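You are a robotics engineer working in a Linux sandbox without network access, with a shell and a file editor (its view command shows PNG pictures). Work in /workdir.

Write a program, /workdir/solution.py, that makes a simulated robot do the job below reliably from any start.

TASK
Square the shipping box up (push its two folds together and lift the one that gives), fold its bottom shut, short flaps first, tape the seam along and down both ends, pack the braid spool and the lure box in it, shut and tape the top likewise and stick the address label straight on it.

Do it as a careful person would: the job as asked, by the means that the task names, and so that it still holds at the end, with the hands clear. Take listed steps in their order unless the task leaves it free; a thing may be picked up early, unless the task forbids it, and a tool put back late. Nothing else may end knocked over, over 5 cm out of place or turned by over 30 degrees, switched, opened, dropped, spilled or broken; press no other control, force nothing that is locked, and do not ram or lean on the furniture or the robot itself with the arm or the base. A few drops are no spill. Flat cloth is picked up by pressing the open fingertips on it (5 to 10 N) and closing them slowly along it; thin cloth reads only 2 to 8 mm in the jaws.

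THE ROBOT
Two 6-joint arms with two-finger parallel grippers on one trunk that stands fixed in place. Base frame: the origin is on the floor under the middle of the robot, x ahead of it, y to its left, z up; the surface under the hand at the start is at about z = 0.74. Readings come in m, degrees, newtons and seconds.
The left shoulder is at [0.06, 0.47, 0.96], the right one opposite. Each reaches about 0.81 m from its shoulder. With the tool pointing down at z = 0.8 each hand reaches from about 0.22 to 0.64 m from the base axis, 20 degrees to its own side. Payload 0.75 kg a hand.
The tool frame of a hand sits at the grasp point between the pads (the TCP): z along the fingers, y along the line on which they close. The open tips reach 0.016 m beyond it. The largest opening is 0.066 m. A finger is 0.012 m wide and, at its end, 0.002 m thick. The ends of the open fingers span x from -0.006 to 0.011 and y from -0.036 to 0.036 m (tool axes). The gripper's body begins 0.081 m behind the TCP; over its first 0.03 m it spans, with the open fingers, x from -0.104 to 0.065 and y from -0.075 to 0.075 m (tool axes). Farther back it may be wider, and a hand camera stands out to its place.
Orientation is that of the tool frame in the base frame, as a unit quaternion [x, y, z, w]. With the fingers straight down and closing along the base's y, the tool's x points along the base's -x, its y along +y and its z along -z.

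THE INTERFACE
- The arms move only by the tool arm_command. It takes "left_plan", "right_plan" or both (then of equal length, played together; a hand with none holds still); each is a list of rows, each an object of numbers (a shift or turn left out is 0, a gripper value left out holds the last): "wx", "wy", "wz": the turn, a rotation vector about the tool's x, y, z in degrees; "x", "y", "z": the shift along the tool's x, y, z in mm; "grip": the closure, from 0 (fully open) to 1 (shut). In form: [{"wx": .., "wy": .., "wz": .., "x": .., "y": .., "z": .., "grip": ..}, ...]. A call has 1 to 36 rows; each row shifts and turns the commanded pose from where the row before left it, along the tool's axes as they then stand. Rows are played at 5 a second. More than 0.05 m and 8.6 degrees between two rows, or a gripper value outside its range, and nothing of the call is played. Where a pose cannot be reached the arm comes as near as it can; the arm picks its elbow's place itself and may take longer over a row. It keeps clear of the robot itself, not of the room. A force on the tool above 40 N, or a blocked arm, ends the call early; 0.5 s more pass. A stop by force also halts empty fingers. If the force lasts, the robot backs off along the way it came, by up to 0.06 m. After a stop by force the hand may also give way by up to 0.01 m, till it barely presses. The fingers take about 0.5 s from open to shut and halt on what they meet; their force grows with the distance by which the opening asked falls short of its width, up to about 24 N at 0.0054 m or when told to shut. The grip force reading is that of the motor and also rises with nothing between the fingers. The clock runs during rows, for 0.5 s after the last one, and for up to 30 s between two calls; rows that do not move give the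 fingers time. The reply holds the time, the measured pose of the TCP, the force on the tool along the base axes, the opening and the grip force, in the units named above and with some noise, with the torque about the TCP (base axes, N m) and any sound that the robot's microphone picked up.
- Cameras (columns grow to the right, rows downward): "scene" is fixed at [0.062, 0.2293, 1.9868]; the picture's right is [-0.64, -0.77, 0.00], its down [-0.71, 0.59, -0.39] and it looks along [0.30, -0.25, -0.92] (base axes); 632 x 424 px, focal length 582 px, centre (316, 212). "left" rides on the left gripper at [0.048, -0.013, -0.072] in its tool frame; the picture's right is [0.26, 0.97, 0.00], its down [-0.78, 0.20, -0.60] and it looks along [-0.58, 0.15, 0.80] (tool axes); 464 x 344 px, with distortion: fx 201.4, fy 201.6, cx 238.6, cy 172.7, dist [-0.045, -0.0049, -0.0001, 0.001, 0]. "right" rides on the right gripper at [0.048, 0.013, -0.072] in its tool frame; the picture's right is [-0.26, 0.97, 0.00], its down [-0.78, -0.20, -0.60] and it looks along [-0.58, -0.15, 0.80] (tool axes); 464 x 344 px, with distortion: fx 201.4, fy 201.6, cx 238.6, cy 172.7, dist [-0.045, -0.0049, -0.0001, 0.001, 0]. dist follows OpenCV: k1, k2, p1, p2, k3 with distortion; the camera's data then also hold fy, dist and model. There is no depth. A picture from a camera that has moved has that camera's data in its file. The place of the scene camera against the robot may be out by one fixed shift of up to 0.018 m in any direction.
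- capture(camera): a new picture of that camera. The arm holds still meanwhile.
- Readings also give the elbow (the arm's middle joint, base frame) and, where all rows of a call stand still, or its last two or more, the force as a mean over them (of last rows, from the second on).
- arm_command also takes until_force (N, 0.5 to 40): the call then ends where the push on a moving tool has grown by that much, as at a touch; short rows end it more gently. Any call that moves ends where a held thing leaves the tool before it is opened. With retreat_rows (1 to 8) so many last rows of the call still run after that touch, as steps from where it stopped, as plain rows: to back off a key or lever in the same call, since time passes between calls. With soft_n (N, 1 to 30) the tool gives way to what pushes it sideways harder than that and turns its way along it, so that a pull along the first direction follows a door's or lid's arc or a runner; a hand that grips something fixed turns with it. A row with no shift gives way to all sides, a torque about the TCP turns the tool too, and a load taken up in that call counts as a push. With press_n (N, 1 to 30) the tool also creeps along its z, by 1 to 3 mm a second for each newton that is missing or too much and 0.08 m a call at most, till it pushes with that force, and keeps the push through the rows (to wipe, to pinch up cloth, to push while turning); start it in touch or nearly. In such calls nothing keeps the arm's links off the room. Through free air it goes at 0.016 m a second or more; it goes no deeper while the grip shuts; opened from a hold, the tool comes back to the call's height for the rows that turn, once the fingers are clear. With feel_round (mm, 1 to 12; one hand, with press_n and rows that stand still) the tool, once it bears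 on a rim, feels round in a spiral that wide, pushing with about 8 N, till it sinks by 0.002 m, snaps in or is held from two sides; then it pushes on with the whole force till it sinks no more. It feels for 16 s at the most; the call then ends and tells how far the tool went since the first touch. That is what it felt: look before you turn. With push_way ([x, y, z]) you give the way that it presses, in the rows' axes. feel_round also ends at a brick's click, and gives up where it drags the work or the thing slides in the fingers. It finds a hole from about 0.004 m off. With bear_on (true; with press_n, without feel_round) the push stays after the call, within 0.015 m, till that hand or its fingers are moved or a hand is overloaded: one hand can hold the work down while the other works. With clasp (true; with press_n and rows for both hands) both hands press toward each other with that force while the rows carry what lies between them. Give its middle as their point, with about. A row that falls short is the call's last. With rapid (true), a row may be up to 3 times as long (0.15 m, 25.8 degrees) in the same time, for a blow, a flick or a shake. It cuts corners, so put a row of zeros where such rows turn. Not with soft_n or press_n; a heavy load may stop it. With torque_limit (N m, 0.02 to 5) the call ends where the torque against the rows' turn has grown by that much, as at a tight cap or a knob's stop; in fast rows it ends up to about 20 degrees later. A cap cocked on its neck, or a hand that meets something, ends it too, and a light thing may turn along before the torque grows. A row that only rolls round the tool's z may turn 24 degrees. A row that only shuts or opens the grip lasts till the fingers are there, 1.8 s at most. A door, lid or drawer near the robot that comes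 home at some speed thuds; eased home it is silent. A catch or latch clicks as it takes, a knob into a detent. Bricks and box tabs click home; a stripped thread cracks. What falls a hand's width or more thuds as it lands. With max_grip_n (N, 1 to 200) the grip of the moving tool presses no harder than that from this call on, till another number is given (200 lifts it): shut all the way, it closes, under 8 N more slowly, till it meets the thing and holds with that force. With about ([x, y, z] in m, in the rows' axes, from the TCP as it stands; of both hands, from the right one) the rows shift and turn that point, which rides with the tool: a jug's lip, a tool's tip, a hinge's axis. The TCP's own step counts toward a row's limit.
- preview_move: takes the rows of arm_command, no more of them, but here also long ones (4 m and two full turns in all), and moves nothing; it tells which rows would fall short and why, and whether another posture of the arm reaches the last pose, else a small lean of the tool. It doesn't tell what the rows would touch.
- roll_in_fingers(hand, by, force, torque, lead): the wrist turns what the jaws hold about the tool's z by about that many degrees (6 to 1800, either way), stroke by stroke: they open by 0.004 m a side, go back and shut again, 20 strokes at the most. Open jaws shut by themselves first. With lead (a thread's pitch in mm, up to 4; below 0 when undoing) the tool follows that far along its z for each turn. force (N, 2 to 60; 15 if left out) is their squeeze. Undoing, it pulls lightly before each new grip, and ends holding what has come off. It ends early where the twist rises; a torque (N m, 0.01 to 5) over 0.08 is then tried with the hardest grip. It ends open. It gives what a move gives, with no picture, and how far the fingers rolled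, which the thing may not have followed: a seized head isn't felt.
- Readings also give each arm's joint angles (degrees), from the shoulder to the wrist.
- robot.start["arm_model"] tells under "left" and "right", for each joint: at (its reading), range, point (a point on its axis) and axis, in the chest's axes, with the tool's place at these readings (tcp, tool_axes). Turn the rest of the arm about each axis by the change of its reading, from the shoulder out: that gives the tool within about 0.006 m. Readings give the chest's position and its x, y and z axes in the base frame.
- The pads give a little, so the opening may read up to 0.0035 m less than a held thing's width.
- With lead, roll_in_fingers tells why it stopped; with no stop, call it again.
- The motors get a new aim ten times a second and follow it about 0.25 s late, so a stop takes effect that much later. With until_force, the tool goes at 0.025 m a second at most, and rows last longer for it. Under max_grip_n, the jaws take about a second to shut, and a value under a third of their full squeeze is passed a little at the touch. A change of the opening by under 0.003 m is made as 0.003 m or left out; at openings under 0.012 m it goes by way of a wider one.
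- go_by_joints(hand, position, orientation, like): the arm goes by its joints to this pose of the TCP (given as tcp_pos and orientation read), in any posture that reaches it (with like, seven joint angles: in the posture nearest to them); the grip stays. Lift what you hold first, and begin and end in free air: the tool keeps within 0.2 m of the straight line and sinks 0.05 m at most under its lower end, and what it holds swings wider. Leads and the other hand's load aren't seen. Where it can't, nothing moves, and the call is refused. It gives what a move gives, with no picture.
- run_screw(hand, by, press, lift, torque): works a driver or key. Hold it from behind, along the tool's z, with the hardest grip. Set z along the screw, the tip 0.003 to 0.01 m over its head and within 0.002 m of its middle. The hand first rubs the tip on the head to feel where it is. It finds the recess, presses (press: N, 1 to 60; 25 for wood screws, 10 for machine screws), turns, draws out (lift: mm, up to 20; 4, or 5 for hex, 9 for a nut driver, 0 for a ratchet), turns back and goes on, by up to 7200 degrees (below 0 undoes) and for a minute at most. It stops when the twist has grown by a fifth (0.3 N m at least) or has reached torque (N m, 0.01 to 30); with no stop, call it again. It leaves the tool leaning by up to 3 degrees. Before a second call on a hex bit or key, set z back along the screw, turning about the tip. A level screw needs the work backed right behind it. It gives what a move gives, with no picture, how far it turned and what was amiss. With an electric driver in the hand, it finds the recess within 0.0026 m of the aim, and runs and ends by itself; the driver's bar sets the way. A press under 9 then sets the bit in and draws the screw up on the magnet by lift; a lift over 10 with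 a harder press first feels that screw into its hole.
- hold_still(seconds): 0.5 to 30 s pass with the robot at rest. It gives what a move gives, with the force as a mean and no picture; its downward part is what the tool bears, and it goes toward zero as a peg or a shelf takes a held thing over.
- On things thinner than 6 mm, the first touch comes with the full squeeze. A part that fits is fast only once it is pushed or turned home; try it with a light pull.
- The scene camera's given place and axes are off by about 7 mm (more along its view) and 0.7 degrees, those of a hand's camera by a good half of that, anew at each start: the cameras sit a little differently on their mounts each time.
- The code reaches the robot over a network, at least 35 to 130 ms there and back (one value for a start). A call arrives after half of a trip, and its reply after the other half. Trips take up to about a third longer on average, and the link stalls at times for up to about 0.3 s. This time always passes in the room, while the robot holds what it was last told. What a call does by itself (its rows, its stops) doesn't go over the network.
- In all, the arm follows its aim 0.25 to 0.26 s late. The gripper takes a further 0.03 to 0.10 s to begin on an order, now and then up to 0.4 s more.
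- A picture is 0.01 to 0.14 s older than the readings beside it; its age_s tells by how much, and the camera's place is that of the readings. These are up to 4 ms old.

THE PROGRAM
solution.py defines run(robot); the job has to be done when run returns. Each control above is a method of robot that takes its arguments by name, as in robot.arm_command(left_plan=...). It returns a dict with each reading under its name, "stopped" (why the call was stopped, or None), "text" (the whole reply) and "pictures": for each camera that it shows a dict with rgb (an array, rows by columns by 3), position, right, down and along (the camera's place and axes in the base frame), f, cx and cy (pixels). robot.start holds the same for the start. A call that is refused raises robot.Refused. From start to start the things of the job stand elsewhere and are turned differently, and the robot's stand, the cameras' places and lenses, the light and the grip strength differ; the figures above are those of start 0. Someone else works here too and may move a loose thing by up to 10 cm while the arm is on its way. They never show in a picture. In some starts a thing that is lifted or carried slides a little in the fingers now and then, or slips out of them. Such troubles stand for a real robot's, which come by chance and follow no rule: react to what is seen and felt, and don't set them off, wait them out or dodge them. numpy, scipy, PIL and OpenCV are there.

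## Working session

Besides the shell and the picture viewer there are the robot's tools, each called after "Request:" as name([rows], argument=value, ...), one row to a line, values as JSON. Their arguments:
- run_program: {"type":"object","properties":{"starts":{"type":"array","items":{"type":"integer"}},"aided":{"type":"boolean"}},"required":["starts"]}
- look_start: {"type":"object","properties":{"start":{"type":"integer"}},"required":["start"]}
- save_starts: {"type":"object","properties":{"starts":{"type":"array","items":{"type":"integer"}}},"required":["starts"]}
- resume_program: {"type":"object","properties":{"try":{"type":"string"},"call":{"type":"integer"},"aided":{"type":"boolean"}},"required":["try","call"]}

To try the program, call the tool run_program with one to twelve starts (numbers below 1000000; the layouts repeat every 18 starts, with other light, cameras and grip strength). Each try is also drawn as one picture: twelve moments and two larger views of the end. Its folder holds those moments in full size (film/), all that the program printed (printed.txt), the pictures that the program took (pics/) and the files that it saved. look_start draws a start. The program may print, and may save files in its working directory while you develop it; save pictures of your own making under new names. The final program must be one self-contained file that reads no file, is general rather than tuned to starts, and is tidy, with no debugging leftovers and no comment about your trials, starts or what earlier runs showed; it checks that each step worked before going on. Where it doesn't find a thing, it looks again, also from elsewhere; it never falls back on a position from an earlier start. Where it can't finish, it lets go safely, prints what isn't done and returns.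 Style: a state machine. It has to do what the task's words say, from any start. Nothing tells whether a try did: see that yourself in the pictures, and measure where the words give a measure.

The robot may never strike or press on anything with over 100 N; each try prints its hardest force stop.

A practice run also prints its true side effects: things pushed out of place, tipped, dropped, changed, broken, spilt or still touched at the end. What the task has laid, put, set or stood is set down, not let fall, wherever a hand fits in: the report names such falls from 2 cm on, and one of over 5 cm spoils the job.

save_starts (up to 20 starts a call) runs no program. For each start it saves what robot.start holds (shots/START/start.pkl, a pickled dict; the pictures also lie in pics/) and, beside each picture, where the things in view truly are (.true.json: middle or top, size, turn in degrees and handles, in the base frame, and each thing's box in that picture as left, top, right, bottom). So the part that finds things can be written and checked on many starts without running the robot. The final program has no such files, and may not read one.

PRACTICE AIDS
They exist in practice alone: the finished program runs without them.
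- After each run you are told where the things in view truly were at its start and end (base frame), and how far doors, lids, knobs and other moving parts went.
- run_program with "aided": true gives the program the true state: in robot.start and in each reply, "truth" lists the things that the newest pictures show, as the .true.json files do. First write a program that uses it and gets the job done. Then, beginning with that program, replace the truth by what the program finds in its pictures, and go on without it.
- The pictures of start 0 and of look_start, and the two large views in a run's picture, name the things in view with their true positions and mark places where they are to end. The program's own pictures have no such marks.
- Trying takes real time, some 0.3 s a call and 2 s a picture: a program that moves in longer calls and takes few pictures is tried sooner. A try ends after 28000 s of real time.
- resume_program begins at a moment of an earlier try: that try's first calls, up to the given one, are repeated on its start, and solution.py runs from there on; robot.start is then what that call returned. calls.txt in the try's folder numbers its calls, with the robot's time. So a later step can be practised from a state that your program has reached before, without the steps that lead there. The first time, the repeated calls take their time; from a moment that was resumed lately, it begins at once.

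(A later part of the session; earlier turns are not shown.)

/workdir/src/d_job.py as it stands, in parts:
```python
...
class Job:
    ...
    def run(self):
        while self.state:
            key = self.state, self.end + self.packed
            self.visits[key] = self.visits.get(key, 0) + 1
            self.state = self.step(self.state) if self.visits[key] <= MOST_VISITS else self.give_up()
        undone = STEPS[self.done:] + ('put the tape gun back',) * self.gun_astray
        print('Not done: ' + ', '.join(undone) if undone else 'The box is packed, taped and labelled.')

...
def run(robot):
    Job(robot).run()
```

```bash
cd /workdir; for a in "58 215 234" "42 148 163" "61 137 152" "61 160 171"; do set -- $a; echo "--- $1"; F=1 C=200 dev/R 111 $1 $2 $3; done
```

```text
--- 58
#215 |l 386 31 1021 e -4 5 -20 F -2 2 -1 w39.6 |r 390 -253 1054 e 0 1 2 F -0 0 -4 w39.7 LIMl -3
== check_square end 0
#216 |l 312 70 1103 e 0 1 -1 F 5 -6 4 w39.6 |r 351 -254 1174 e -1 0 1 F -5 -3 -5 w39.7 LIMl -3
      seen 388 -106 876 y-39 c90 [-1 0 -3 0 0 0 0 0]
== fold_short_flaps end 0
#220 |l 265 -9 1053 e -2 0 2 F 1 0 2 w0.0 |r 502 -206 1037 e -3 0 -14 F 3 1 1 w0.0 LIMr -2
      seen 389 -106 876 y-39 c90 [-1 0 -3 0 0 0 0 0]
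#222 |l 263 -9 993 e -3 0 1 F -0 -0 2 w0.0 |r 510 -204 992 e 2 0 0 F 15 6 3 w0.0 LIMr -1
#223 |l 318 -41 899 e 15 -1 16 F 6 -3 0 w0.0 |r 457 -151 894 e -14 23 11 F -7 5 10 w0.0 || 396 -94 876 y-39 c86 [-0 144 -5 144 7 -1 -1 1]
#224 t467
#225 |l 311 -47 1045 e -1 -1 -2 F 1 -1 -3 w0.0 |r 462 -168 1051 e 0 0 4 F -12 -6 -4 w0.0 || 393 -99 876 y-40 c88 [-0 95 -5 96 1 -1 1 1]
#226 |l 310 78 1104 e -1 0 -1 F 4 -6 3 w0.0 |r 351 -245 1175 e 0 -1 2 F 6 3 6 w0.0 LIMl 3 || 393 -100 876 y-40 c88 [-0 95 -5 96 1 -1 1 1]
      seen 386 -101 876 y-40 c87 [0 85 -4 85 0 0 0 0]
== fold_long_flaps end 0
#230 |r 380 -206 1065 e 1 -2 2 F 1 0 3 w33.0
#231 |r 386 -198 1011 e -2 -4 75 F -0 -1 -4 w33.0 || 410 -78 876 y-40 c88 [-0 89 -3 89 1 -1 -4 1]
    !! stopped in row 9 (right hand): the force on the tool passed its limit at 49 N (the readings are from after the stop); the commanded pose is now the me []
   TROUBLE in fold_long_flaps
== recover end 0
#232 |l 308 88 1248 e 1 -4 -3 F -5 7 -10 w0.0 |r 382 -202 1178 e -5 -1 17 F -8 -5 -8 w33.0 LIMl 2
#233 |l 308 88 1249 e 0 0 1 F -5 6 -8 w0.0 LIMl 2
#234 |r 382 -201 1178 e 0 0 0 F -8 -5 -8 w33.0
== shut_end end 0
--- 42
      seen 388 -105 876 y-37 c89 [-16 3 -4 -1 0 0 0 0]
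== fold_short_flaps end 0
#149 |l 263 -13 1052 e 0 0 0 F 1 -1 2 w0.0 |r 500 -203 1038 e -3 -1 -8 F 3 1 1 w0.0 LIMr -3 || 389 -107 876 y-37 c90 [-1 0 -5 -0 1 -1 -1 1]
      seen 387 -104 876 y-35 c89 [-16 3 -4 -1 0 0 0 0]
#151 |l 264 -13 992 e 1 0 0 F 2 -1 2 w0.0 |r 513 -200 990 e 1 -1 -2 F 14 5 3 w0.0 LIMr -1
#152 |l 319 -44 896 e 18 -3 13 F 12 -16 4 w0.0 |r 459 -148 894 e -15 22 11 F -8 5 8 w0.0 LIMr 2 || 392 -101 876 y-38 c86 [-1 144 -5 143 7 -1 -2 1]
#153 || 392 -100 876 y-38 c86 [-1 144 -5 144 7 -1 -2 1]
#154 |l 312 -49 1047 e 2 -1 0 F -2 6 -5 w0.0 |r 463 -164 1051 e -2 0 4 F -11 -6 -5 w0.0 || 388 -106 876 y-39 c88 [-1 94 -5 94 1 -1 1 1]
#155 |l 311 79 1102 e 2 -1 -3 F 4 -6 3 w0.0 |r 349 -243 1175 e -1 0 1 F 6 4 5 w0.0 LIMl 2 LIMr 2
      seen 387 -101 876 y-38 c87 [-13 84 -4 98 0 0 0 0]
== fold_long_flaps end 0
#159 |r 383 -203 1065 e -1 1 2 F 1 -0 2 w32.9
#160 |r 389 -196 1026 e -3 -2 90 F -0 -0 6 w32.9 || 401 -90 876 y-39 c88 [-1 88 -13 87 0 -1 -14 1]
    !! stopped in row 9 (right hand): the force on the tool passed its limit at 54 N (the readings are from after the stop); the commanded pose is now the me []
   TROUBLE in fold_long_flaps
== recover end 0
#161 |l 308 89 1240 e 3 -4 -4 F -4 7 -8 w0.0 |r 387 -199 1177 e -2 0 7 F -7 -5 -7 w32.9 || 394 -98 876 y-39 c88 [-1 88 -5 87 0 -1 -6 1]
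#162 |l 309 89 1241 e 0 0 0 F -6 7 -8 w0.0
#163 |r 387 -198 1178 e 0 0 1 F -7 -5 -8 w32.9
== shut_end end 0
--- 61
      seen 389 -108 876 y-38 c92 [-0 0 -4 0 0 0 0 0]
== fold_short_flaps end 0
#138 |l 266 -14 1052 e 0 0 1 F 1 -1 2 w0.0 |r 500 -207 1044 e -2 1 -3 F 1 1 2 w0.0 LIMr -2 || 393 -107 876 y-38 c91 [-1 0 -5 0 2 -1 -1 1]
      seen 393 -112 876 y-38 c92 [-0 0 -4 0 0 0 0 0]
#140 |l 266 -15 993 e 0 -1 1 F 1 -1 3 w0.0 |r 512 -205 993 e 1 0 1 F 12 5 2 w0.0 LIMr -0
#141 |l 319 -46 897 e 15 -2 14 F 11 -18 5 w0.0 |r 458 -154 894 e -16 22 11 F -9 4 8 w0.0 LIMr 3 || 391 -99 876 y-38 c88 [-1 144 -5 144 6 -1 -2 1]
#142 t334
#143 |l 312 -52 1040 e 0 -2 -6 F -0 2 -5 w0.0 |r 465 -168 1052 e 0 1 5 F -11 -6 -4 w0.0 || 389 -104 876 y-38 c88 [-1 88 -5 88 1 -1 1 1]
#144 |l 314 70 1103 e 0 -3 -2 F 4 -7 4 w0.0 |r 356 -251 1175 e 1 0 2 F 7 3 6 w0.0 LIMl 1 LIMr 3
      seen 388 -105 876 y-38 c88 [-1 84 -5 96 0 0 0 0]
== fold_long_flaps end 0
#148 |r 386 -208 1066 e 0 -1 3 F 1 0 2 w33.1
#149 |r 392 -201 1027 e -1 -3 91 F -2 -2 5 w32.8 || 401 -88 876 y-38 c88 [-1 88 -13 87 1 -1 -13 1]
    !! stopped in row 9 (right hand): the force on the tool passed its limit at 55 N (the readings are from after the stop); the commanded pose is now the me []
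   TROUBLE in fold_long_flaps
== recover end 0
#150 |l 312 79 1239 e 1 -6 -5 F -6 9 -10 w0.0 |r 391 -203 1176 e -2 1 6 F -7 -5 -7 w33.1 LIMl 2 || 395 -96 876 y-38 c88 [-1 88 -6 87 1 -1 -6 1]
#151 |l 312 79 1239 e 0 0 0 F -7 8 -10 w0.0 LIMl 2
#152 |r 391 -203 1177 e 1 1 1 F -8 -5 -8 w33.1
== shut_end end 0
--- 61
#160 |l 324 -35 896 e 17 -2 13 F 15 -20 5 w0.0 |r 461 -142 892 e -16 23 10 F -6 6 9 w0.0 LIMr 1 || 396 -87 876 y-39 c86 [-1 144 -6 143 5 -1 -8 1]
#161 || 396 -87 876 y-38 c86 [-1 144 -6 143 5 -1 -8 1]
#162 |l 315 -41 1043 e -1 -1 -4 F 0 1 -4 w0.0 |r 467 -157 1047 e -1 1 0 F -10 -5 -4 w0.0 LIMr 3 || 394 -92 876 y-40 c88 [-1 89 -5 89 1 -1 -4 1]
#163 |l 319 81 1105 e 2 -1 0 F 4 -6 3 w0.0 |r 359 -241 1172 e 2 0 -2 F 7 3 5 w0.0 LIMr 1 || 394 -92 876 y-40 c88 [-1 89 -5 89 1 ? -4 1]
      seen 391 -94 876 y-39 c88 [-3 83 -4 98 0 0 0 0]
== fold_long_flaps end 0
#167 |r 387 -199 1062 e 2 -1 -1 F 1 -1 2 w33.1 || 394 -92 876 y-40 c88 [-1 89 -5 89 1 -1 -4 1]
#168 |r 394 -190 1027 e 0 -3 91 F -2 -1 4 w33.1 || 404 -80 875 y-40 c88 [-1 88 -9 88 -0 -1 -16 1]
    !! stopped in row 8 (right hand): the force on the tool passed its limit at 49 N (the readings are from after the stop); the commanded pose is now the me []
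   TROUBLE in fold_long_flaps
== recover end 0
#169 |l 317 92 1242 e 4 -4 -3 F -6 7 -10 w0.0 |r 392 -191 1175 e -2 2 5 F -8 -4 -7 w33.1 || 397 -88 876 y-39 c88 [-1 88 -5 87 -0 -1 -7 1]
#170 |l 317 91 1242 e 0 0 0 F -7 7 -11 w0.0 LIMl 3
#171 |r 392 -190 1175 e 0 1 0 F -3 -2 -3 w33.1 LIMr 3
== shut_end end 0
```

```bash
cd /workdir; for a in "58 234 251" "61 171 191" "65 164 180"; do set -- $a; echo "--- $1"; C=330 dev/R 111 $1 $2 $3 | sed 's/approached as far as the arm can//'; done
```

```text
--- 58
#234 |r 382 -201 1178 e 0 0 0 w33.0
== shut_end end 0
#235 |l 310 83 1103 e 2 0 -1 w0.0 |r 349 -238 1173 e 1 2 -1 w33.0 LIMl 3
      seen 402 -82 876 y-40 c87 [-1 84 0 85 0 0 0 0]
== fold_short_flaps end 0
#239 |l 389 53 1022 e -2 4 -20 w52.8 |r 405 -197 1051 e 0 0 1 w53.0 LIMl -2
#240 |l 403 36 994 e 3 1 -1 w52.8 |r 406 -196 995 e 1 1 0 w53.0 LIMl -1
#241 |l 404 35 990 e 3 1 -5 w2.4 |r 406 -197 995 e 1 1 0 w2.5 LIMl -0 || 411 -78 877 y-40 c88 [-0 88 -1 88 1 -1 -4 1]
#242 |l 374 13 989 e -4 12 -6 w2.4 |r 403 -225 995 e 0 5 0 w2.6 LIMl -5 || 395 -103 877 y-36 c92 [0 88 -2 88 -9 -1 -4 1]
#243 |l 374 14 980 e -5 13 -15 w39.4 |r 404 -229 995 e 1 0 0 w39.6 LIMl -4 || 396 -103 876 y-36 c92 [0 88 -3 87 -1 -1 -4 1]
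#244 |l 374 14 981 e -5 12 -69 w39.4 |r 403 -231 1011 e 0 -1 -39 w39.6 LIMl -11
 ['left hand out of reach, : row 1 (row 1: the arm is stretched; short by 0.012 m and 1.0 degrees)']
   TROUBLE in fold_short_flaps
== recover end 0
#245 |l 319 93 1147 e -3 4 17 w39.4 |r 403 -235 1179 e 1 -5 18 w39.6 LIMl -1
#246 |l 320 93 1148 e 1 0 1 w39.4 LIMl 0
#247 |r 403 -235 1179 e 0 0 0 w39.6
== shut_end end 0
#248 |l 324 101 1104 e 0 -1 0 w39.4 |r 365 -220 1173 e 1 0 -1 w39.6 LIMl 1
      seen 388 -106 876 y-35 c92 [0 99 -2 99 0 0 0 0]
== fold_short_flaps end 0
--- 61
#171 |r 392 -190 1175 e 0 1 0 w33.1 LIMr 3
== shut_end end 0
#172 |l 314 90 1104 e 1 0 -1 w0.0 |r 354 -232 1173 e 1 0 -1 w33.1
      seen 395 -89 876 y-39 c88 [-1 82 -4 97 0 0 0 0]
== fold_short_flaps end 0
#176 |l 379 44 1025 e -2 3 -16 w52.6 |r 395 -212 1048 e 2 0 -2 w53.0 LIMl -2
#177 |l 392 28 992 e 1 1 -3 w52.6 |r 396 -209 995 e 0 0 0 w53.0 LIMl -2
#178 |l 391 28 991 e 0 1 -4 w2.3 |r 396 -209 993 e 0 0 -2 w2.3 LIMl -1 || 398 -87 877 y-40 c88 [-1 88 -5 87 -0 -1 -7 1]
#179 |l 372 11 991 e -6 10 -4 w2.3 |r 400 -231 993 e 0 3 -2 w2.3 LIMl -5 || 390 -106 877 y-36 c92 [-0 88 -5 87 -8 -1 -6 1]
#180 |l 372 11 978 e -6 11 -17 w39.4 |r 399 -234 993 e -1 0 -2 w39.4 LIMl -4 || 392 -105 876 y-35 c91 [-0 88 -5 87 -1 -1 -6 1]
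#181 |l 360 26 1020 e -18 25 -30 w39.4 |r 398 -236 1050 e 0 1 0 w39.4 LIMl -11
#182 |l 313 68 1103 e 1 -1 -1 w39.4 |r 353 -252 1174 e 1 2 0 w39.4 LIMl -3
      seen 389 -105 876 y-35 c92 [0 83 -5 93 0 0 0 0]
== fold_short_flaps end 0
#186 |l 260 -18 1053 e -1 -1 1 w0.0 |r 497 -202 1032 e -1 1 -10 w0.0 LIMr -2
      seen 392 -110 876 y-35 c92 [0 83 -5 93 0 0 0 0]
#188 |l 261 -19 994 e -1 -2 2 w0.0 |r 517 -197 990 e 1 -1 -2 w0.0 LIMr -1 || 392 -105 876 y-35 c91 [-0 88 -5 87 -1 -1 ? 1]
#189 |l 264 -22 995 e -37 23 112 w0.0 |r 519 -197 987 e 42 -28 104 w0.0 LIMr -0
 ['right hand out of reach, : row 2 (row 2: joint 3 at its end (1 is at the shoulder); short by 0.009 m and 1.0 degrees)']
   TROUBLE in fold_short_flaps
== recover end 0
#190 |l 262 -24 1027 e 11 -8 -115 w0.0 |r 514 -199 1011 e 68 38 -123 w0.0 LIMr -0 || 392 -105 876 y-35 c91 [-0 88 -5 87 ? -1 -6 1]
 ['right hand out of reach, : row 2 (row 2: joint 3 at its end (1 is at the shoulder); short by 0.015 m and 0.0 degrees)']
   TROUBLE in recover
== recover end 0
#191 |l 261 -24 1056 e 12 -12 -117 w0.0 |r 509 -202 1034 e 76 41 -125 w0.0 LIMl 0 LIMr -0
 ['right hand out of reach, : row 1 (row 1: joint 3, 5 at its end (1 is at the shoulder); short by 0.008 m and 1.0 degrees)']
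   TROUBLE in recover
== recover end 0
--- 65
#164 |l 418 -46 840 e 3 -1 -2 |r 459 -460 963 e 0 1 0 || 435 -263 795 y96 c37 [0 0 0 ? 0 0 0 ?]
== check_open end 0
#165 |l 377 -54 1034 e 23 8 -46 |r 431 -411 1089 e 32 -19 -61 LIMl -10
#166 |l 360 -67 1076 e 5 -4 -4 |r 400 -391 1149 e 0 1 -1
      seen 435 -260 796 y96 c38 [0 0 0 0 0 0 0 0]
== pinch_flap end 0
#170 |r 295 -264 898 e 6 0 15 || 435 -263 795 y96 c37 [0 0 0 0 0 0 0 -0]
#171 |r 289 -262 880 e 0 2 -2
#172 |r 323 -255 857 e 0 4 -2
#173 |r 324 -257 891 e 1 2 -1 || 435 -263 804 y99 c43 [0 0 -0 0 0 0 0 -0]
#174 |r 324 -257 893 e 1 3 0 w2.7 || 431 -252 808 y95 up -0.33 c17 [0 0 -13 0 3 -2 -0 1]
== lift_blank end 0
#175 |l 360 -59 1081 e -11 -170 -51 w59.0 LIMl 1
 ['left hand out of reach, : row 1 (row 1: joint 3 at its end (1 is at the shoulder); short by 0.012 m and 1.0 degrees)']
   TROUBLE in lift_blank
== recover end 0
#176 |r 323 -256 892 e 0 3 -1 w39.8 || 438 -252 805 y100 up -0.11 c36 [0 0 -5 0 3 -1 -0 1]
#177 |r 279 -263 922 e 0 1 -2 w39.8 || 432 -268 783 y102 c28 [1 0 -5 -0 1 -1 -0 1]
#178 |l 356 -48 1115 e 59 -96 -113 w59.0 |r 275 -263 944 e 21 4 -118 w39.8 LIMl -0
 ['left hand out of reach, : row 2 (row 2: joint 3 at its end (1 is at the shoulder); short by 0.015 m and 0.0 degrees)']
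   TROUBLE in recover
== recover end 0
#179 |l 351 -37 1149 e 69 -112 -113 w59.0 |r 271 -258 971 e 20 9 -110 w39.8 LIMl -1
 ['left hand out of reach, : row 2 (row 2: joint 3 at its end (1 is at the shoulder); short by 0.015 m and 0.0 degrees)']
   TROUBLE in recover
== recover end 0
#180 |l 346 -23 1177 e 80 -125 -117 w59.0 |r 267 -253 998 e 21 9 -110 w39.8 LIMl -1
 ['left hand out of reach, : row 2 (row 2: joint 3 at its end (1 is at the shoulder); short by 0.015 m and 0.0 degrees)']
   TROUBLE in recover
== recover end 0
```

```bash
cd /workdir; for a in "66 279 365" ; do set -- $a; echo "--- $1"; C=200 dev/R 111 $1 $2 $3 | sed 's/approached as far as the arm can//' | head -24; done; cat dev/Q; dev/Q 111 66 316 346; ls runs/111_start66 | grep -v '^p0' | head
```

```text
--- 66
      seen 379 -95 876 y-37 c90 [90 90 90 90 0 0 0 0]
== fetch_gun end 0
#280 |r 501 -470 1034 e 1 0 4
      thing 567 -547 769 11
#283 |r 572 -548 863 e 2 -2 6 || 380 -100 876 y-34 c88 [90 90 90 90 1 ? 3 1]
      thing 567 -548 769 10
#285 |r 572 -548 821 e 1 -1 4
#286 |r 572 -546 819 e 1 1 2
#287 |r 572 -548 820 e 1 -1 3
#288 |r 572 -548 769 e 1 -1 2
#289 |r 569 -549 766 e -2 -2 -1 w22.3 GUN -4 0 -3 psi 90 de 1
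#290 |r 638 -531 905 e -20 0 -12 w22.3 Q 570 -147 -163 tilt 31 off 25 LIMr -7
#291 |r 638 -531 906 e -20 0 -11 w21.8 Q 569 -147 -162 tilt 31 off 25 LIMr -7
#292 |r 401 -483 1069 e 1 -3 -1 w21.7 Q 348 -238 0 tilt 32 off 26 LIMr -1
== start_tape end 0
#293 |r 498 -356 1107 e -43 -154 -49 w21.7 Q 146 -14 66 tilt -37 off 32
#294 |r 540 -202 1158 e -1 0 3 w21.7 Q 153 9 41 tilt 0 off 3
      roller 157 9 34 held 8 0 3 41 aside 0
#297 |r 569 -231 1101 e -1 -2 0 w21.7 Q 160 -3 -9 tilt -10 off 1 || 380 -100 876 y-34 c88 [90 90 90 90 ? ? ? 1]
      roller 165 -1 -11 held 7 1 -1 39 aside 2
#300 |r 576 -230 1058 e -1 -1 3 w21.7 Q 151 0 -45 tilt -15 off 1
#301 |l 387 -96 946 e 5 -1 17
#302 |r 558 -220 1053 e -1 -3 -5 w23.1 Q 136 -2 -51 tilt -14 off -0 || 375 -96 876 y-35 c88 [90 90 90 90 ? ? ? 1] <rip>
#303 |r 554 -209 1060 e -3 1 -7 w23.1 Q 138 2 -47 tilt -13 off -0 || 370 -91 876 y-35 c88 [90 90 90 90 ? ? ? 1]
#!/bin/bash
awk -v lo=$3 -v hi=$4 '/^#/{n=substr($1,2)+0} n>=lo&&n<=hi' $(printf "/workdir/runs/%03d_start%s" $1 $2)/log.txt | grep -E "^#.*(GUN|\|l)|heard" | sed -E 's/ t[0-9]+ \|r [-0-9 ]*e/ e/; s/ F [-0-9]* [-0-9]* [-0-9]*//; s/ up -1.*//; s/ g[0-9]+ GUN.*psi/ p/; s/.*heard(.*)/\1/' | sed -E ':a;N;$!ba;s/\n:/ /g' | cut -c1-120
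#317 t652 |l 375 -87 973 e 0 1 -5 w65.9 g0
#318 t654 |l 392 -18 969 e 0 3 0 w65.9 g0
#319 t655 |l 391 -20 946 e -2 0 16 w65.9 g0 || 368 -94 876 yaw -35  rip']
#321 e -1 -2 -3 w21.7 p 38 de 1 Q 39 7 15 tilt 11 off 0 || 368 -94 876 yaw -35  rip']
#322 e -3 -3 0 w21.7 p 38 de 1 Q -4 6 15 tilt 19 off 1  rip']
#324 e -1 -3 0 w21.7 p 38 de 0 Q -46 8 14 tilt 24 off 1  rip']
#325 e -2 -2 0 w21.7 p 38 de 1 Q -86 7 14 tilt 30 off 1  rip']
#327 e -3 -2 1 w21.7 p 38 de 0 Q -121 6 14 tilt 41 off 1  rip']
#328 e -5 -2 -2 w21.7 p 38 de 0 Q -137 6 5 tilt 51 off 0 || 368 -95 876 yaw -35
#329 e -4 -2 0 w21.7 p 38 de 0 Q -148 8 -1 tilt 59 off 1
#330 e 4 -5 3 w21.7 p 39 de 0 Q -139 4 -10 tilt 66 off -1
#331 t675 |l 391 -21 946 e -2 -1 16 w65.9 g0
#332 e 4 -5 3 w21.7 p 38 de -1 Q -137 6 -9 tilt 67 off -0
#333 e 2 -5 3 w21.7 p 38 de -1 Q -137 6 -9 tilt 67 off -0
#334 e 1 -5 4 w21.7 p 39 de -1 Q -136 8 -8 tilt 67 off -0
#335 e 1 -5 4 w21.8 p 38 de -1 Q -136 14 -10 tilt 67 off 0
#336 e 1 -5 4 w21.8 p 39 de -2 Q -136 13 -11 tilt 66 off -0
#337 e 1 -5 4 w21.8 p 39 de -3 Q -136 14 -14 tilt 66 off -0
#338 e 3 -4 6 w21.8 p 39 de -3 Q -136 18 -23 tilt 65 off -1
#339 e 3 -6 5 w22.0 p 39 de -3 Q -136 19 -35 tilt 65 off -1 || 369 -96 876 yaw -34
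#340 e 3 -6 5 w22.0 p 39 de -3 Q -136 20 -46 tilt 65 off -1
#341 e 3 -6 4 w22.0 p 39 de -4 Q -136 20 -53 tilt 65 off -1
#342 e -3 -2 1 w22.0 p 39 de -4 Q -189 22 -48 tilt 54 off 0
#343 e -4 0 -9 w22.0 p 38 de -4 Q -210 12 -13 tilt 32 off -0
#344 e -3 2 -2 w22.0 p 39 de -3 Q -238 11 67 tilt 12 off 0 LIMr 3  snap']
#345 t698 |l 393 -17 976 e 0 3 -5 w65.9 g0 || 371 -91 876 yaw -34
#346 t703 |l 298 421 1051 e -2 1 1 w65.9 g0 || 371 -91 876 yaw -34
calls.txt
film
film.png
hist.pkl
log.txt
pics
printed.txt
solution.py
```

```bash
cd /workdir; for a in "42 223 236" "42 484 498" ; do set -- $a; echo "--- $1"; C=260 dev/R 111 $1 $2 $3 | sed 's/approached as far as the arm can//' | head -24; done; sed -n '493,497p' runs/111_start42/calls.txt | cut -c1-300
```

```text
--- 42
      seen 386 -109 876 y-38 c88 [90 90 90 90 0 0 0 0]
== fetch_gun end 0
#224 |r 501 -471 1029 e 1 -1 -1
      thing 388 -546 769 -1
#227 |r 392 -547 855 e 0 -1 -2 || 393 -108 876 y-36 c88 [90 90 90 90 4 ? -6 1]
      thing 384 -546 769 -1
#229 |r 388 -546 815 e 0 -1 -2
#230 |r 387 -545 815 e -1 1 -2
#231 |r 391 -546 817 e 3 0 0
#232 |r 388 -546 767 e 0 0 0
#233 |r 387 -545 765 e -2 1 -2 w22.0 GUN -7 0 -4 psi 90 de -1
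#234 |r 473 -549 916 e -2 -2 -1 w22.0 Q 460 -260 -146 tilt 37 off 22
#235 |r 474 -549 916 e -2 -1 -1 w21.7 Q 460 -260 -147 tilt 36 off 22
#236 |r 399 -482 1069 e -1 -2 -1 w21.7 Q 348 -236 -4 tilt 31 off 25 LIMr -4
== start_tape end 0
--- 42
      seen 394 -109 793 y-36 c92 [90 90 90 90 90 90 90 90]
== fetch_gun end 1
#485 |r 499 -471 1032 e -1 -1 2
      thing 393 -549 769 -2
#488 |r 396 -550 858 e -1 -1 1 || 398 -112 792 y-35 c92 [90 90 90 90 ? 90 ? ?]
      thing 389 -549 769 -2
#490 |r 392 -550 818 e -1 -1 1 || 398 -112 792 y-35 c92 [90 90 90 90 ? 90 90 ?]
#491 |r 392 -550 768 e -1 -2 1
#492 |r 390 -550 766 e -3 -1 -1 w22.0 GUN -7 1 -3 psi 90 de 0
#493 |r 478 -554 915 e -3 -1 -2 w22.0 Q 450 -279 -68 tilt 36 off 20
#494 |r 478 -553 916 e -2 -1 -1 w21.7 Q 451 -278 -66 tilt 36 off 20
#495 |r 406 -492 1053 e 6 -12 -17 w21.7 Q 353 -254 71 tilt 34 off 23 LIMr -4
 ['right hand out of reach, : row 7 (row 7: joint 6 at its end (1 is at the shoulder); short by 0.008 m and 3.0 degrees)']
   TROUBLE in fetch_gun
== recover end 1
#496 |l 383 -87 985 e -5 -1 -2 |r 401 -490 1217 e -5 2 14 w21.7 Q 352 -249 242 tilt 36 off 25 LIMr 2 || 398 -112 792 y-35 c92 [53 89 53 89 ? 90 90 ?]
#497 |l 384 -87 985 e 0 0 0
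#498 |r 403 -490 1217 e 1 0 0 w21.7 Q 355 -248 243 tilt 37 off 25
== return_gun end 1
493 1046.1 s arm_command
494 1047.8 s arm_command
495 1049.8 s arm_command
496 1052.4 s arm_command
497 1053.1 s go_by_joints
```

```bash
cd /workdir; cat dev/W; dev/W near 111 | cut -c1-230; cat dev/tp.py
```

```text
#!/usr/bin/env python3
# W near|far try [starts]: per taping: across,up,flex and sounds on a wall
import sys,glob,re
near=sys.argv[1]=='near'
for d in sorted(glob.glob(f'/workdir/runs/{int(sys.argv[2]):03d}_start*')):
    s=d.split('start')[1]
    if len(sys.argv)>3 and s not in sys.argv[3:]: continue
    out=None
    for l in open(d+'/log.txt'):
        if l.startswith('== start_tape'): out=[s+'#'+l.split()[6]]; on=False; done=False
        if out is None: continue
        m=re.search(r'de (\S+) Q (\S+) (\S+) (\S+)',l)
        if m and not done:
            a=int(m[2]); on=(-200<a<-100) if near else (75<a<145 and int(m[4])<25)
            if on: out.append((f'{abs(a)}:' if abs(abs(a)-138)>3 else '')+f'{m[3]},{m[4]},f{abs(int(m[1]))}')
        if 'heard' in l and on: out[-1]+=''.join(w[0].upper() for w in re.findall(r'rip|snap',l))
        if l.startswith('== return_gun'): done=True; on=False
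        if 'TAPE' in l and l.split()[3]!='0' and (l.split()[2][0]=='-')==near: out.append('T'+l.split()[3])
        if l.startswith(('== hold_flaps','== turn_over','== pick_label')): print(*out); out=None
38#195 119:4,14,f1R 5,4,f0 144:5,1,f1 4,-10,f0 5,-10,f0 5,-10,f1 5,-11,f1R 5,-21,f1R 5,-34,f2 3,-42,f2R 6,-49,f2 179:10,-41,f2
38#413 115:3,15,f1RR 1,2,f0 143:1,-2,f0 -1,-13,f0 -3,-12,f1 -5,-12,f1 -7,-13,f2R -11,-20,f2R -13,-31,f2 -12,-41,f2 -20,-50,f4R 190:-20,-52,f4
39#218 118:1,15,f0R 1,0,f0 147:1,-6,f0 0,-16,f0 2,-15,f1 1,-15,f1 0,-16,f2 0,-16,f2R 4,-26,f2R 6,-38,f3R 6,-47,f2 3,-55,f3 183:3,-53,f3
42#236 117:-1,15,f0R 2,4,f1 144:2,-1,f1 1,-13,f1 3,-11,f2 2,-12,f2 5,-13,f2R 8,-22,f3R 8,-35,f3 8,-45,f3R 8,-51,f3 178:9,-49,f3 198:5,-4,f3
49#200 115:4,15,f0R 132:7,7,f0 5,-2,f0 3,-13,f0 3,-13,f2 3,-15,f2 3,-15,f3 1,-24,f7R -1,-33,f7 -5,-40,f9R -9,-49,f9 -9,-60,f9 -9,-63,f9 142:-11,-69,f10 199:-6,-64,f10
49#420 111:6,15,f4 123:9,15,f4 146:-6,-3,f1S -8,-13,f1 -10,-13,f3 -13,-13,f3 -19,-19,f5 -21,-18,f6 143:-28,-21,f7 145:-40,-20,f7 146:-36,-31,f8 146:-36,-39,f8 146:-34,-48,f7 146:-34,-54,f7 T14 T30 T47
49#518 110:7,14,f1RR 120:9,14,f1 -1,-3,f0 -4,-14,f1 -4,-15,f3 -4,-15,f3 -16,-21,f6 142:-22,-26,f8 143:-24,-27,f9 142:-25,-27,f9R 144:-27,-37,f10 143:-26,-49,f10 145:-28,-60,f10
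50#198 118:5,15,f0R 4,3,f0 146:5,-5,f0 2,-13,f0 3,-14,f1 7,-13,f0 8,-16,f2 9,-17,f2R 14,-26,f2 12,-27,f2 15,-33,f5 17,-43,f5 19,-54,f5 21,-60,f5 187:23,-58,f5 T47
50#289 126:4,12,f0R 3,3,f0 146:4,-6,f0 1,-16,f0 5,-15,f1 6,-15,f1 8,-15,f1 9,-19,f2R 11,-27,f2 11,-30,f4 13,-32,f4 16,-41,f4 15,-53,f4 17,-58,f5 186:18,-56,f4 T47
50#379 119:6,14,f0R 4,2,f0 146:5,-8,f1 5,-17,f1 4,-16,f1 5,-16,f1 7,-17,f2R 9,-25,f2 11,-29,f2 8,-33,f3 9,-34,f4 14,-43,f4 16,-53,f5 15,-60,f5 187:19,-58,f5
50#597 125:1,12,f0R 0,1,f0 147:1,-8,f0 -1,-16,f1 2,-15,f1 1,-15,f1 4,-15,f1 6,-17,f2R 7,-26,f3 10,-29,f3 11,-31,f4 14,-38,f3 16,-48,f4 184:15,-56,f3 T47
50#687 128:2,8,f0R 1,0,f0 148:0,-8,f0 2,-18,f0 2,-16,f1 3,-15,f1 5,-15,f1 8,-18,f2R 12,-27,f2 11,-33,f3 12,-32,f4 16,-44,f4 15,-53,f4 187:18,-60,f4 T47
50#777 134:-3,6,f1R 0,2,f0 149:0,-7,f1 -1,-16,f0 0,-13,f1 3,-13,f1 3,-14,f1 5,-17,f2R 9,-23,f2R 9,-35,f2 10,-45,f2RSR 182:11,-53,f2
52#258 105:-1,15,f1RR 120:0,13,f1 -5,-9,f1 -3,-22,f2 -3,-25,f3 -4,-25,f4 -4,-31,f7 -3,-33,f7R 0,-42,f7R 2,-55,f7 -1,-63,f7 0,-67,f7 -2,-67,f7 -1,-71,f8 189:0,-71,f8
52#474 103:1,15,f2R 113:5,15,f3R 124:6,14,f3 -3,-22,f2 -5,-23,f4 -15,-28,f7 -18,-30,f8 142:-21,-33,f9R 142:-20,-45,f9 143:-20,-45,f9R 146:-27,-57,f11SRR 193:-15,-69,f10
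53#253 119:0,14,f1R 0,2,f1 147:-1,-6,f0 0,-16,f1 -3,-15,f0 -3,-15,f0 -3,-14,f1 -1,-16,f1 -2,-17,f2R -1,-25,f2R 3,-36,f2 3,-48,f2R 2,-55,f2 183:0,-55,f2
53#473 118:0,14,f1RR -2,1,f0 144:0,-7,f0 -1,-17,f0 -1,-16,f0 -1,-16,f1R 0,-23,f1 1,-24,f1 0,-25,f1R 0,-37,f2 -1,-47,f2RSR 180:-1,-54,f2
54#295 114:4,15,f2R 4,1,f0 144:3,-10,f1 0,-20,f0 -1,-19,f1 0,-18,f1 1,-18,f1 -2,-22,f3R -2,-35,f4 -8,-41,f7 -9,-43,f7R -14,-54,f8 142:-15,-66,f8 143:-15,-72,f9
54#512 115:2,15,f2RR -3,3,f0 145:-6,-8,f0 -8,-18,f1 -11,-17,f2 -13,-16,f2 -22,-21,f4 142:-25,-25,f7 143:-28,-28,f7 143:-33,-27,f8 146:-38,-37,f8 146:-39,-46,f8 146:-38,-56,f8 T14 T30
54#608 119:5,15,f1SRR 4,5,f0 144:4,-2,f1 2,-15,f0 0,-14,f1 -3,-12,f1 -3,-14,f1 -7,-18,f4 -15,-26,f7 143:-19,-31,f8R 144:-19,-38,f9 144:-20,-49,f9 143:-20,-59,f8
58#308 114:-7,14,f0R -8,0,f0 144:-10,-8,f1 -9,-20,f1 -10,-19,f1 -9,-16,f1 -10,-18,f2 -9,-19,f3R -6,-28,f3 -4,-31,f3 -4,-34,f5 -3,-47,f6R -4,-58,f6 -2,-63,f6 188:0,-64,f6
58#528 120:-1,15,f1R 0,1,f0 146:0,-4,f0 -2,-14,f0 -3,-13,f1 -2,-13,f1 1,-13,f1 -1,-13,f2R 0,-23,f2R 3,-35,f2 2,-46,f3RSR 185:1,-52,f3
66#292 121:6,14,f0R 6,5,f0 148:8,-1,f0 4,-10,f0 6,-9,f1 6,-9,f1 8,-8,f1 14,-10,f1 13,-11,f2 14,-14,f3 18,-23,f3 19,-35,f3 20,-46,f3 20,-53,f4 189:22,-48,f4 T14 T30 T47
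66#386 124:8,14,f0R 9,3,f0 148:10,-6,f0 9,-13,f0 8,-11,f1 9,-11,f1 13,-12,f2 13,-12,f2 16,-14,f2 16,-15,f3 18,-24,f3 19,-36,f3 20,-46,f3 19,-52,f3 185:21,-53,f3 T14 T30 T47
66#478 121:7,14,f0R 10,3,f0 147:8,-4,f0 7,-13,f0 9,-12,f1 11,-12,f1 11,-11,f1 13,-11,f2 15,-13,f2 16,-17,f3 19,-25,f3 20,-36,f3 19,-48,f4 22,-54,f4 186:23,-54,f4 T14 T30
66#572 120:5,14,f0R 4,1,f0 148:4,-4,f0 6,-14,f0 7,-13,f1 9,-10,f0 12,-13,f1 12,-15,f2R 13,-24,f2 15,-24,f2 15,-29,f3 18,-38,f3 19,-49,f3 19,-54,f3 185:20,-53,f3 T30
66#666 123:9,15,f1R 11,4,f0 151:7,-3,f0 9,-12,f0 10,-9,f1 11,-9,f0 13,-9,f1 13,-12,f2 16,-14,f2 17,-13,f2 20,-22,f3 21,-36,f3 21,-47,f4 21,-53,f4 187:23,-52,f3 T30
66#760 121:6,15,f0R 9,4,f0 146:9,-3,f0 8,-12,f0 7,-11,f1 7,-11,f1 11,-10,f1 16,-12,f2 14,-14,f2 16,-15,f3 21,-23,f3 21,-38,f4 19,-46,f3 22,-53,f4 188:22,-54,f4 T30
66#852 126:5,14,f0R 9,5,f0 147:7,0,f0 5,-11,f0 7,-7,f0 9,-7,f1 9,-7,f1 12,-9,f1 12,-11,f2 14,-13,f3 16,-23,f3 18,-34,f3 20,-47,f4 19,-52,f4 188:23,-53,f4 T30
from src import *
import re
def score(pictures, rim, along, down):
    m, S = rim
    points = m + np.array([(along, across, 0.002 - down) for across in (-0.05, -0.008, 0.008, 0.05)]) @ S.T
    outward = S[:, 0] * np.sign(along) if down else Z
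    best=-0.99
    for picture in pictures:
        ray = picture.pose[0] - points[1]
        if picture.f * (ray @ outward) / (ray @ ray) > 150 and picture.shows(points).all():
            warm = picture.sample(picture.colour('warm'), picture.project(points))
            if warm.min()>0.08: best=max(best,warm[1:3].mean() - warm[::3].max())
    return best
for t in sys.argv[1:]:
  for d in sorted(glob.glob(f'/workdir/runs/{int(t):03d}_start*')):
    s=d.split('start')[1]; state=None; caps=[]
    for l in open(d+'/log.txt'):
        if l.startswith('=='): state=l.split()[1]; caps=[]
        if ' cap ' in l: caps.append(int(l.split()[0][1:]))
        if 'seen' in l and state in('check_tape','place_box'):
            w=l.split(); m=V(*map(float,w[1:4]))/1000; yaw=float(w[5]); P=[load(t,s,n) for n in caps[-3:]]
            if state=='check_tape':
                rim=(m+0.051*Z,rot(Z,yaw)); places=[(a,0) for a in np.linspace(-.1,.1,6)]+list(itertools.product((-.122,.122),(0.014,.03,.047)))
            else: rim=(V(m[0],m[1],BOTTOM_UP_Z+.051),rot(Z,yaw)); places=[(a,0) for a in(-.06,-.02,.02,.06)]
            print(t,s,caps[-1],state[:2],' '.join(f'{score(P,rim,*p)*100:3.0f}' for p in places))
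```

```bash
cd /workdir; cat > /tmp/st.py <<'E'
import subprocess,re,collections
H=collections.Counter(); M=collections.Counter()
for t in list(range(92,101))+[110,111]:
    o=subprocess.run(['dev/W','near',str(t)],capture_output=True,text=True).stdout
    for l in o.strip().split('\n'):
        if not l: continue
        n=0; fails=[]
        for w in l.split()[1:]:
            m=re.match(r'(?:(\d+):)?(-?\d+),(-?\d+),f(\d+)(\w*)',w)
            if not m or int(m[3])>-7 or (m[1] and int(m[1])>160): continue
            a,u,f=int(m[2]),int(m[3]),int(m[4]); k=(a//3*3)
            if 'R' in m[5]: H[k]+=1; n+=m[5].count('R')
            elif f>=3 and ((n==0 and u<-13) or (n==1 and u<-24) or (n==2 and u<-46)): M[k]+=1
        if ' T' in l: print(t,l[:250])
for k in sorted(set(H)|set(M)): print(k,H[k],M[k])
E
python3 /tmp/st.py | grep -v '^111'
```

```text
96 13#168 104:6,14,f1RR 118:3,14,f2 1,3,f0 -9,-14,f2R -19,-16,f6 -24,-25,f6 143:-33,-33,f8 149:-46,-41,f11 149:-48,-49,f12 T30 T47
96 9#381 T14 T30 T47
96 9#457 T14 T30
99 26#158 106:-6,15,f1RR 116:-8,15,f0 -10,4,f0 -19,-12,f1 -19,-15,f4 -22,-20,f7 -33,-32,f9 145:-37,-39,f10 148:-46,-51,f10 194:-14,-59,f8 T14 T30 T47
99 26#489 110:-2,15,f1RR 122:-3,14,f1 -8,-2,f0 -9,-14,f1 -13,-16,f5R -33,-19,f7 143:-44,-28,f9 145:-42,-47,f10 143:-41,-52,f12 195:-41,-53,f8 T30 T47
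99 26#586 114:-2,15,f0R 131:-4,9,f0 -4,1,f0 -7,-10,f1 -10,-10,f3R -24,-14,f6 -38,-30,f8 144:-44,-44,f11 144:-37,-55,f12 188:-3,-55,f9 T30
99 26#683 112:-2,15,f0R 128:0,12,f0 -5,1,f0 -5,-9,f1 -10,-11,f4R -19,-14,f5 142:-36,-28,f8 143:-41,-44,f11 143:-42,-54,f13 197:-39,-55,f9 T30
99 29#216 116:-21,15,f0R 134:-22,7,f0 144:-21,-3,f0 -23,-14,f1 -22,-15,f3 -27,-24,f4 -32,-34,f5 142:-40,-45,f7 147:-58,-56,f11 T14 T30 T47
100 31#516 107:2,15,f1RR 119:8,14,f1 0,-1,f0 -1,-17,f2 -7,-19,f5 -13,-20,f6 -20,-23,f6 -23,-26,f7 142:-26,-28,f8R 143:-29,-36,f8 145:-37,-43,f11 145:-44,-50,f10 146:-45,-60,f12 145:-45,-65,f11 189:-27,-57,f8 T47
-60 0 1
-48 0 3
-45 0 5
-42 0 8
-39 0 11
-36 0 6
-33 0 6
-30 0 6
-27 4 9
-24 3 11
-21 6 13
-18 5 9
-15 11 10
-12 21 9
-9 29 14
-6 33 22
-3 47 20
0 44 17
3 25 10
6 11 14
9 6 8
12 3 9
15 0 15
18 0 20
21 0 8
```

```bash
cd /workdir; dev/Q 111 54 548 566; awk '/^== start_tape end 1/{f=1} f&&/roller/{print} /^== return_gun end 1/{exit}' runs/111_start54/log.txt; dev/Q 111 49 451 474;  awk '/^== start_tape end 0/{f=1} f&&/roller|seen/{print} /^== return_gun end 0/{exit}' runs/111_start66/log.txt; grep -n "ROLLER\|^NOSE\|^GUN" src/b_see.py
```

```text
#548 e 1 -1 1 w21.9 p 43 de 1 Q -80 4 15 tilt 30 off 0  rip']
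#550 e 1 -1 2 w21.9 p 43 de 2 Q -115 2 15 tilt 42 off 0  rip, rip']
#551 e -3 0 -2 w21.9 p 44 de 0 Q -135 -3 3 tilt 50 off -2
#552 e 0 -1 0 w21.8 p 45 de -0 Q -145 -6 -8 tilt 58 off -3
#553 e 5 -3 2 w21.9 p 45 de -1 Q -138 -8 -18 tilt 65 off -4
#554 t1092 |l 418 -32 862 e 3 -1 14 w66.0 g0
#555 e 5 -3 5 w21.9 p 47 de -2 Q -138 -11 -17 tilt 66 off -5
#556 e 4 -2 6 w21.9 p 48 de -2 Q -139 -13 -16 tilt 66 off -6
#557 e 7 -3 5 w22.4 p 51 de -4 Q -140 -22 -21 tilt 64 off -10
#558 e 11 -4 6 w23.0 p 53 de -7 Q -142 -25 -25 tilt 62 off -12
#559 e 11 -5 6 w23.0 p 54 de -7 Q -143 -28 -28 tilt 61 off -13
#560 e 12 -5 6 w23.3 p 57 de -8 Q -143 -33 -27 tilt 61 off -16
#561 e 14 -5 6 w23.3 p 59 de -8 Q -146 -38 -37 tilt 60 off -19
#562 e 14 -6 7 w23.3 p 59 de -8 Q -146 -39 -46 tilt 61 off -19
#563 e 14 -6 7 w23.3 p 60 de -8 Q -146 -38 -56 tilt 61 off -19
#564 e 14 -6 7 w23.3 p 60 de -8
#565 e 0 -1 -5 w23.1 p 57 de -7 Q -200 -30 -63 tilt 51 off -15  snap']
#566 e 0 1 -5 w22.8 p 55 de -6 Q -218 -30 -10 tilt 29 off -13
      roller 165 -3 32 held 13 0 1 43 aside 0
      roller 166 -1 -13 held 13 -1 2 43 aside 2
      roller 131 2 2 held 15 -2 2 44 aside 2
      roller 132 4 7 held 15 -2 1 44 aside 1
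      roller 120 3 12 held 16 -1 1 44 aside 0
      roller 78 1 11 held 16 -1 0 43 aside 3
      roller 3 -3 12 held 16 -1 0 43 aside 3
      roller -81 -2 12 held 16 -1 0 43 aside 2
#452 e -6 0 -1 w22.5 p 45 de 4 Q 55 4 15 tilt 14 off -0  rip']
#453 e -7 -1 -2 w22.5 p 45 de 4 Q 11 2 15 tilt 21 off -1  rip, rip']
#455 e -7 -1 -1 w22.5 p 45 de 4 Q -30 7 16 tilt 27 off 0  rip']
#456 e -9 -1 -1 w22.5 p 45 de 4 Q -75 5 15 tilt 32 off -0
#458 e -9 -2 -1 w22.5 p 45 de 4 Q -111 6 15 tilt 44 off -0
#459 e -12 -3 2 w22.5 p 45 de 4 Q -123 9 15 tilt 54 off 0
#460 e -10 -4 1 w22.0 p 48 de -1 Q -146 -6 -3 tilt 57 off -4  snap']
#461 e -3 -5 3 w22.0 p 49 de -1 Q -138 -8 -13 tilt 64 off -5 || 406 -108 792 yaw -34
#462 t923 |l 425 -33 863 e 8 1 15 w66.0 g1
#463 e -2 -5 6 w22.0 p 51 de -3 Q -140 -10 -13 tilt 65 off -7
#464 e -3 -5 7 w22.0 p 51 de -3 Q -139 -13 -13 tilt 65 off -8
#465 e 1 -6 6 w22.2 p 54 de -5 Q -141 -19 -19 tilt 63 off -10
#466 e 1 -6 7 w22.5 p 55 de -6 Q -141 -21 -18 tilt 62 off -12
#467 e 2 -7 7 w22.7 p 58 de -7 Q -143 -28 -21 tilt 61 off -14
#468 e 5 -8 7 w22.7 p 62 de -7 Q -145 -40 -20 tilt 61 off -19
#469 e 5 -8 7 w22.7 p 62 de -8 Q -146 -36 -31 tilt 60 off -19
#470 e 4 -9 8 w23.0 p 62 de -8 Q -146 -36 -39 tilt 61 off -19
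#471 e 5 -9 10 w23.0 p 62 de -7 Q -146 -34 -48 tilt 61 off -19
#472 e 5 -8 9 w23.0 p 63 de -7 Q -146 -34 -54 tilt 61 off -19
#473 e -11 -2 -3 w23.0 p 62 de -8 Q -206 -34 -55 tilt 50 off -17
#474 e -10 -3 -2 w22.5 p 57 de -7 Q -220 -28 -5 tilt 28 off -13
      roller 157 9 34 held 8 0 3 41 aside 0
      roller 165 -1 -11 held 7 1 -1 39 aside 2
      roller 128 5 -6 held 10 2 0 38 aside 5
      roller 111 8 13 held 10 1 1 38 aside 2
      roller 79 -3 9 held 10 1 3 39 aside 5
      seen 368 -91 876 yaw -34 up -1.00 c90 [90 90 90 90 0 0 0 0] ERR 0 3 0 [0.  0.  0.3] c2
      roller 3 6 9 held 10 1 3 39 aside 6
      roller -79 7 10 held 10 1 3 39 aside 5
284:ROLLER, NOSE = V(0.19, -0.034, 0.003), V(0.195, 0, -0.029)
285:GUN = Thing(('red', [slab(-0.107, 0.021, -0.011, 0.011, -0.014, 0.014), disc(V(0.082, 0.027, 0.027), 0.036)], (1,)),
286:            ('tape', prism(V(0.082, 0.027, 0.003), 0.053, 0.024, 12) + prism(ROLLER, 0.014, 0.024, 4)
```

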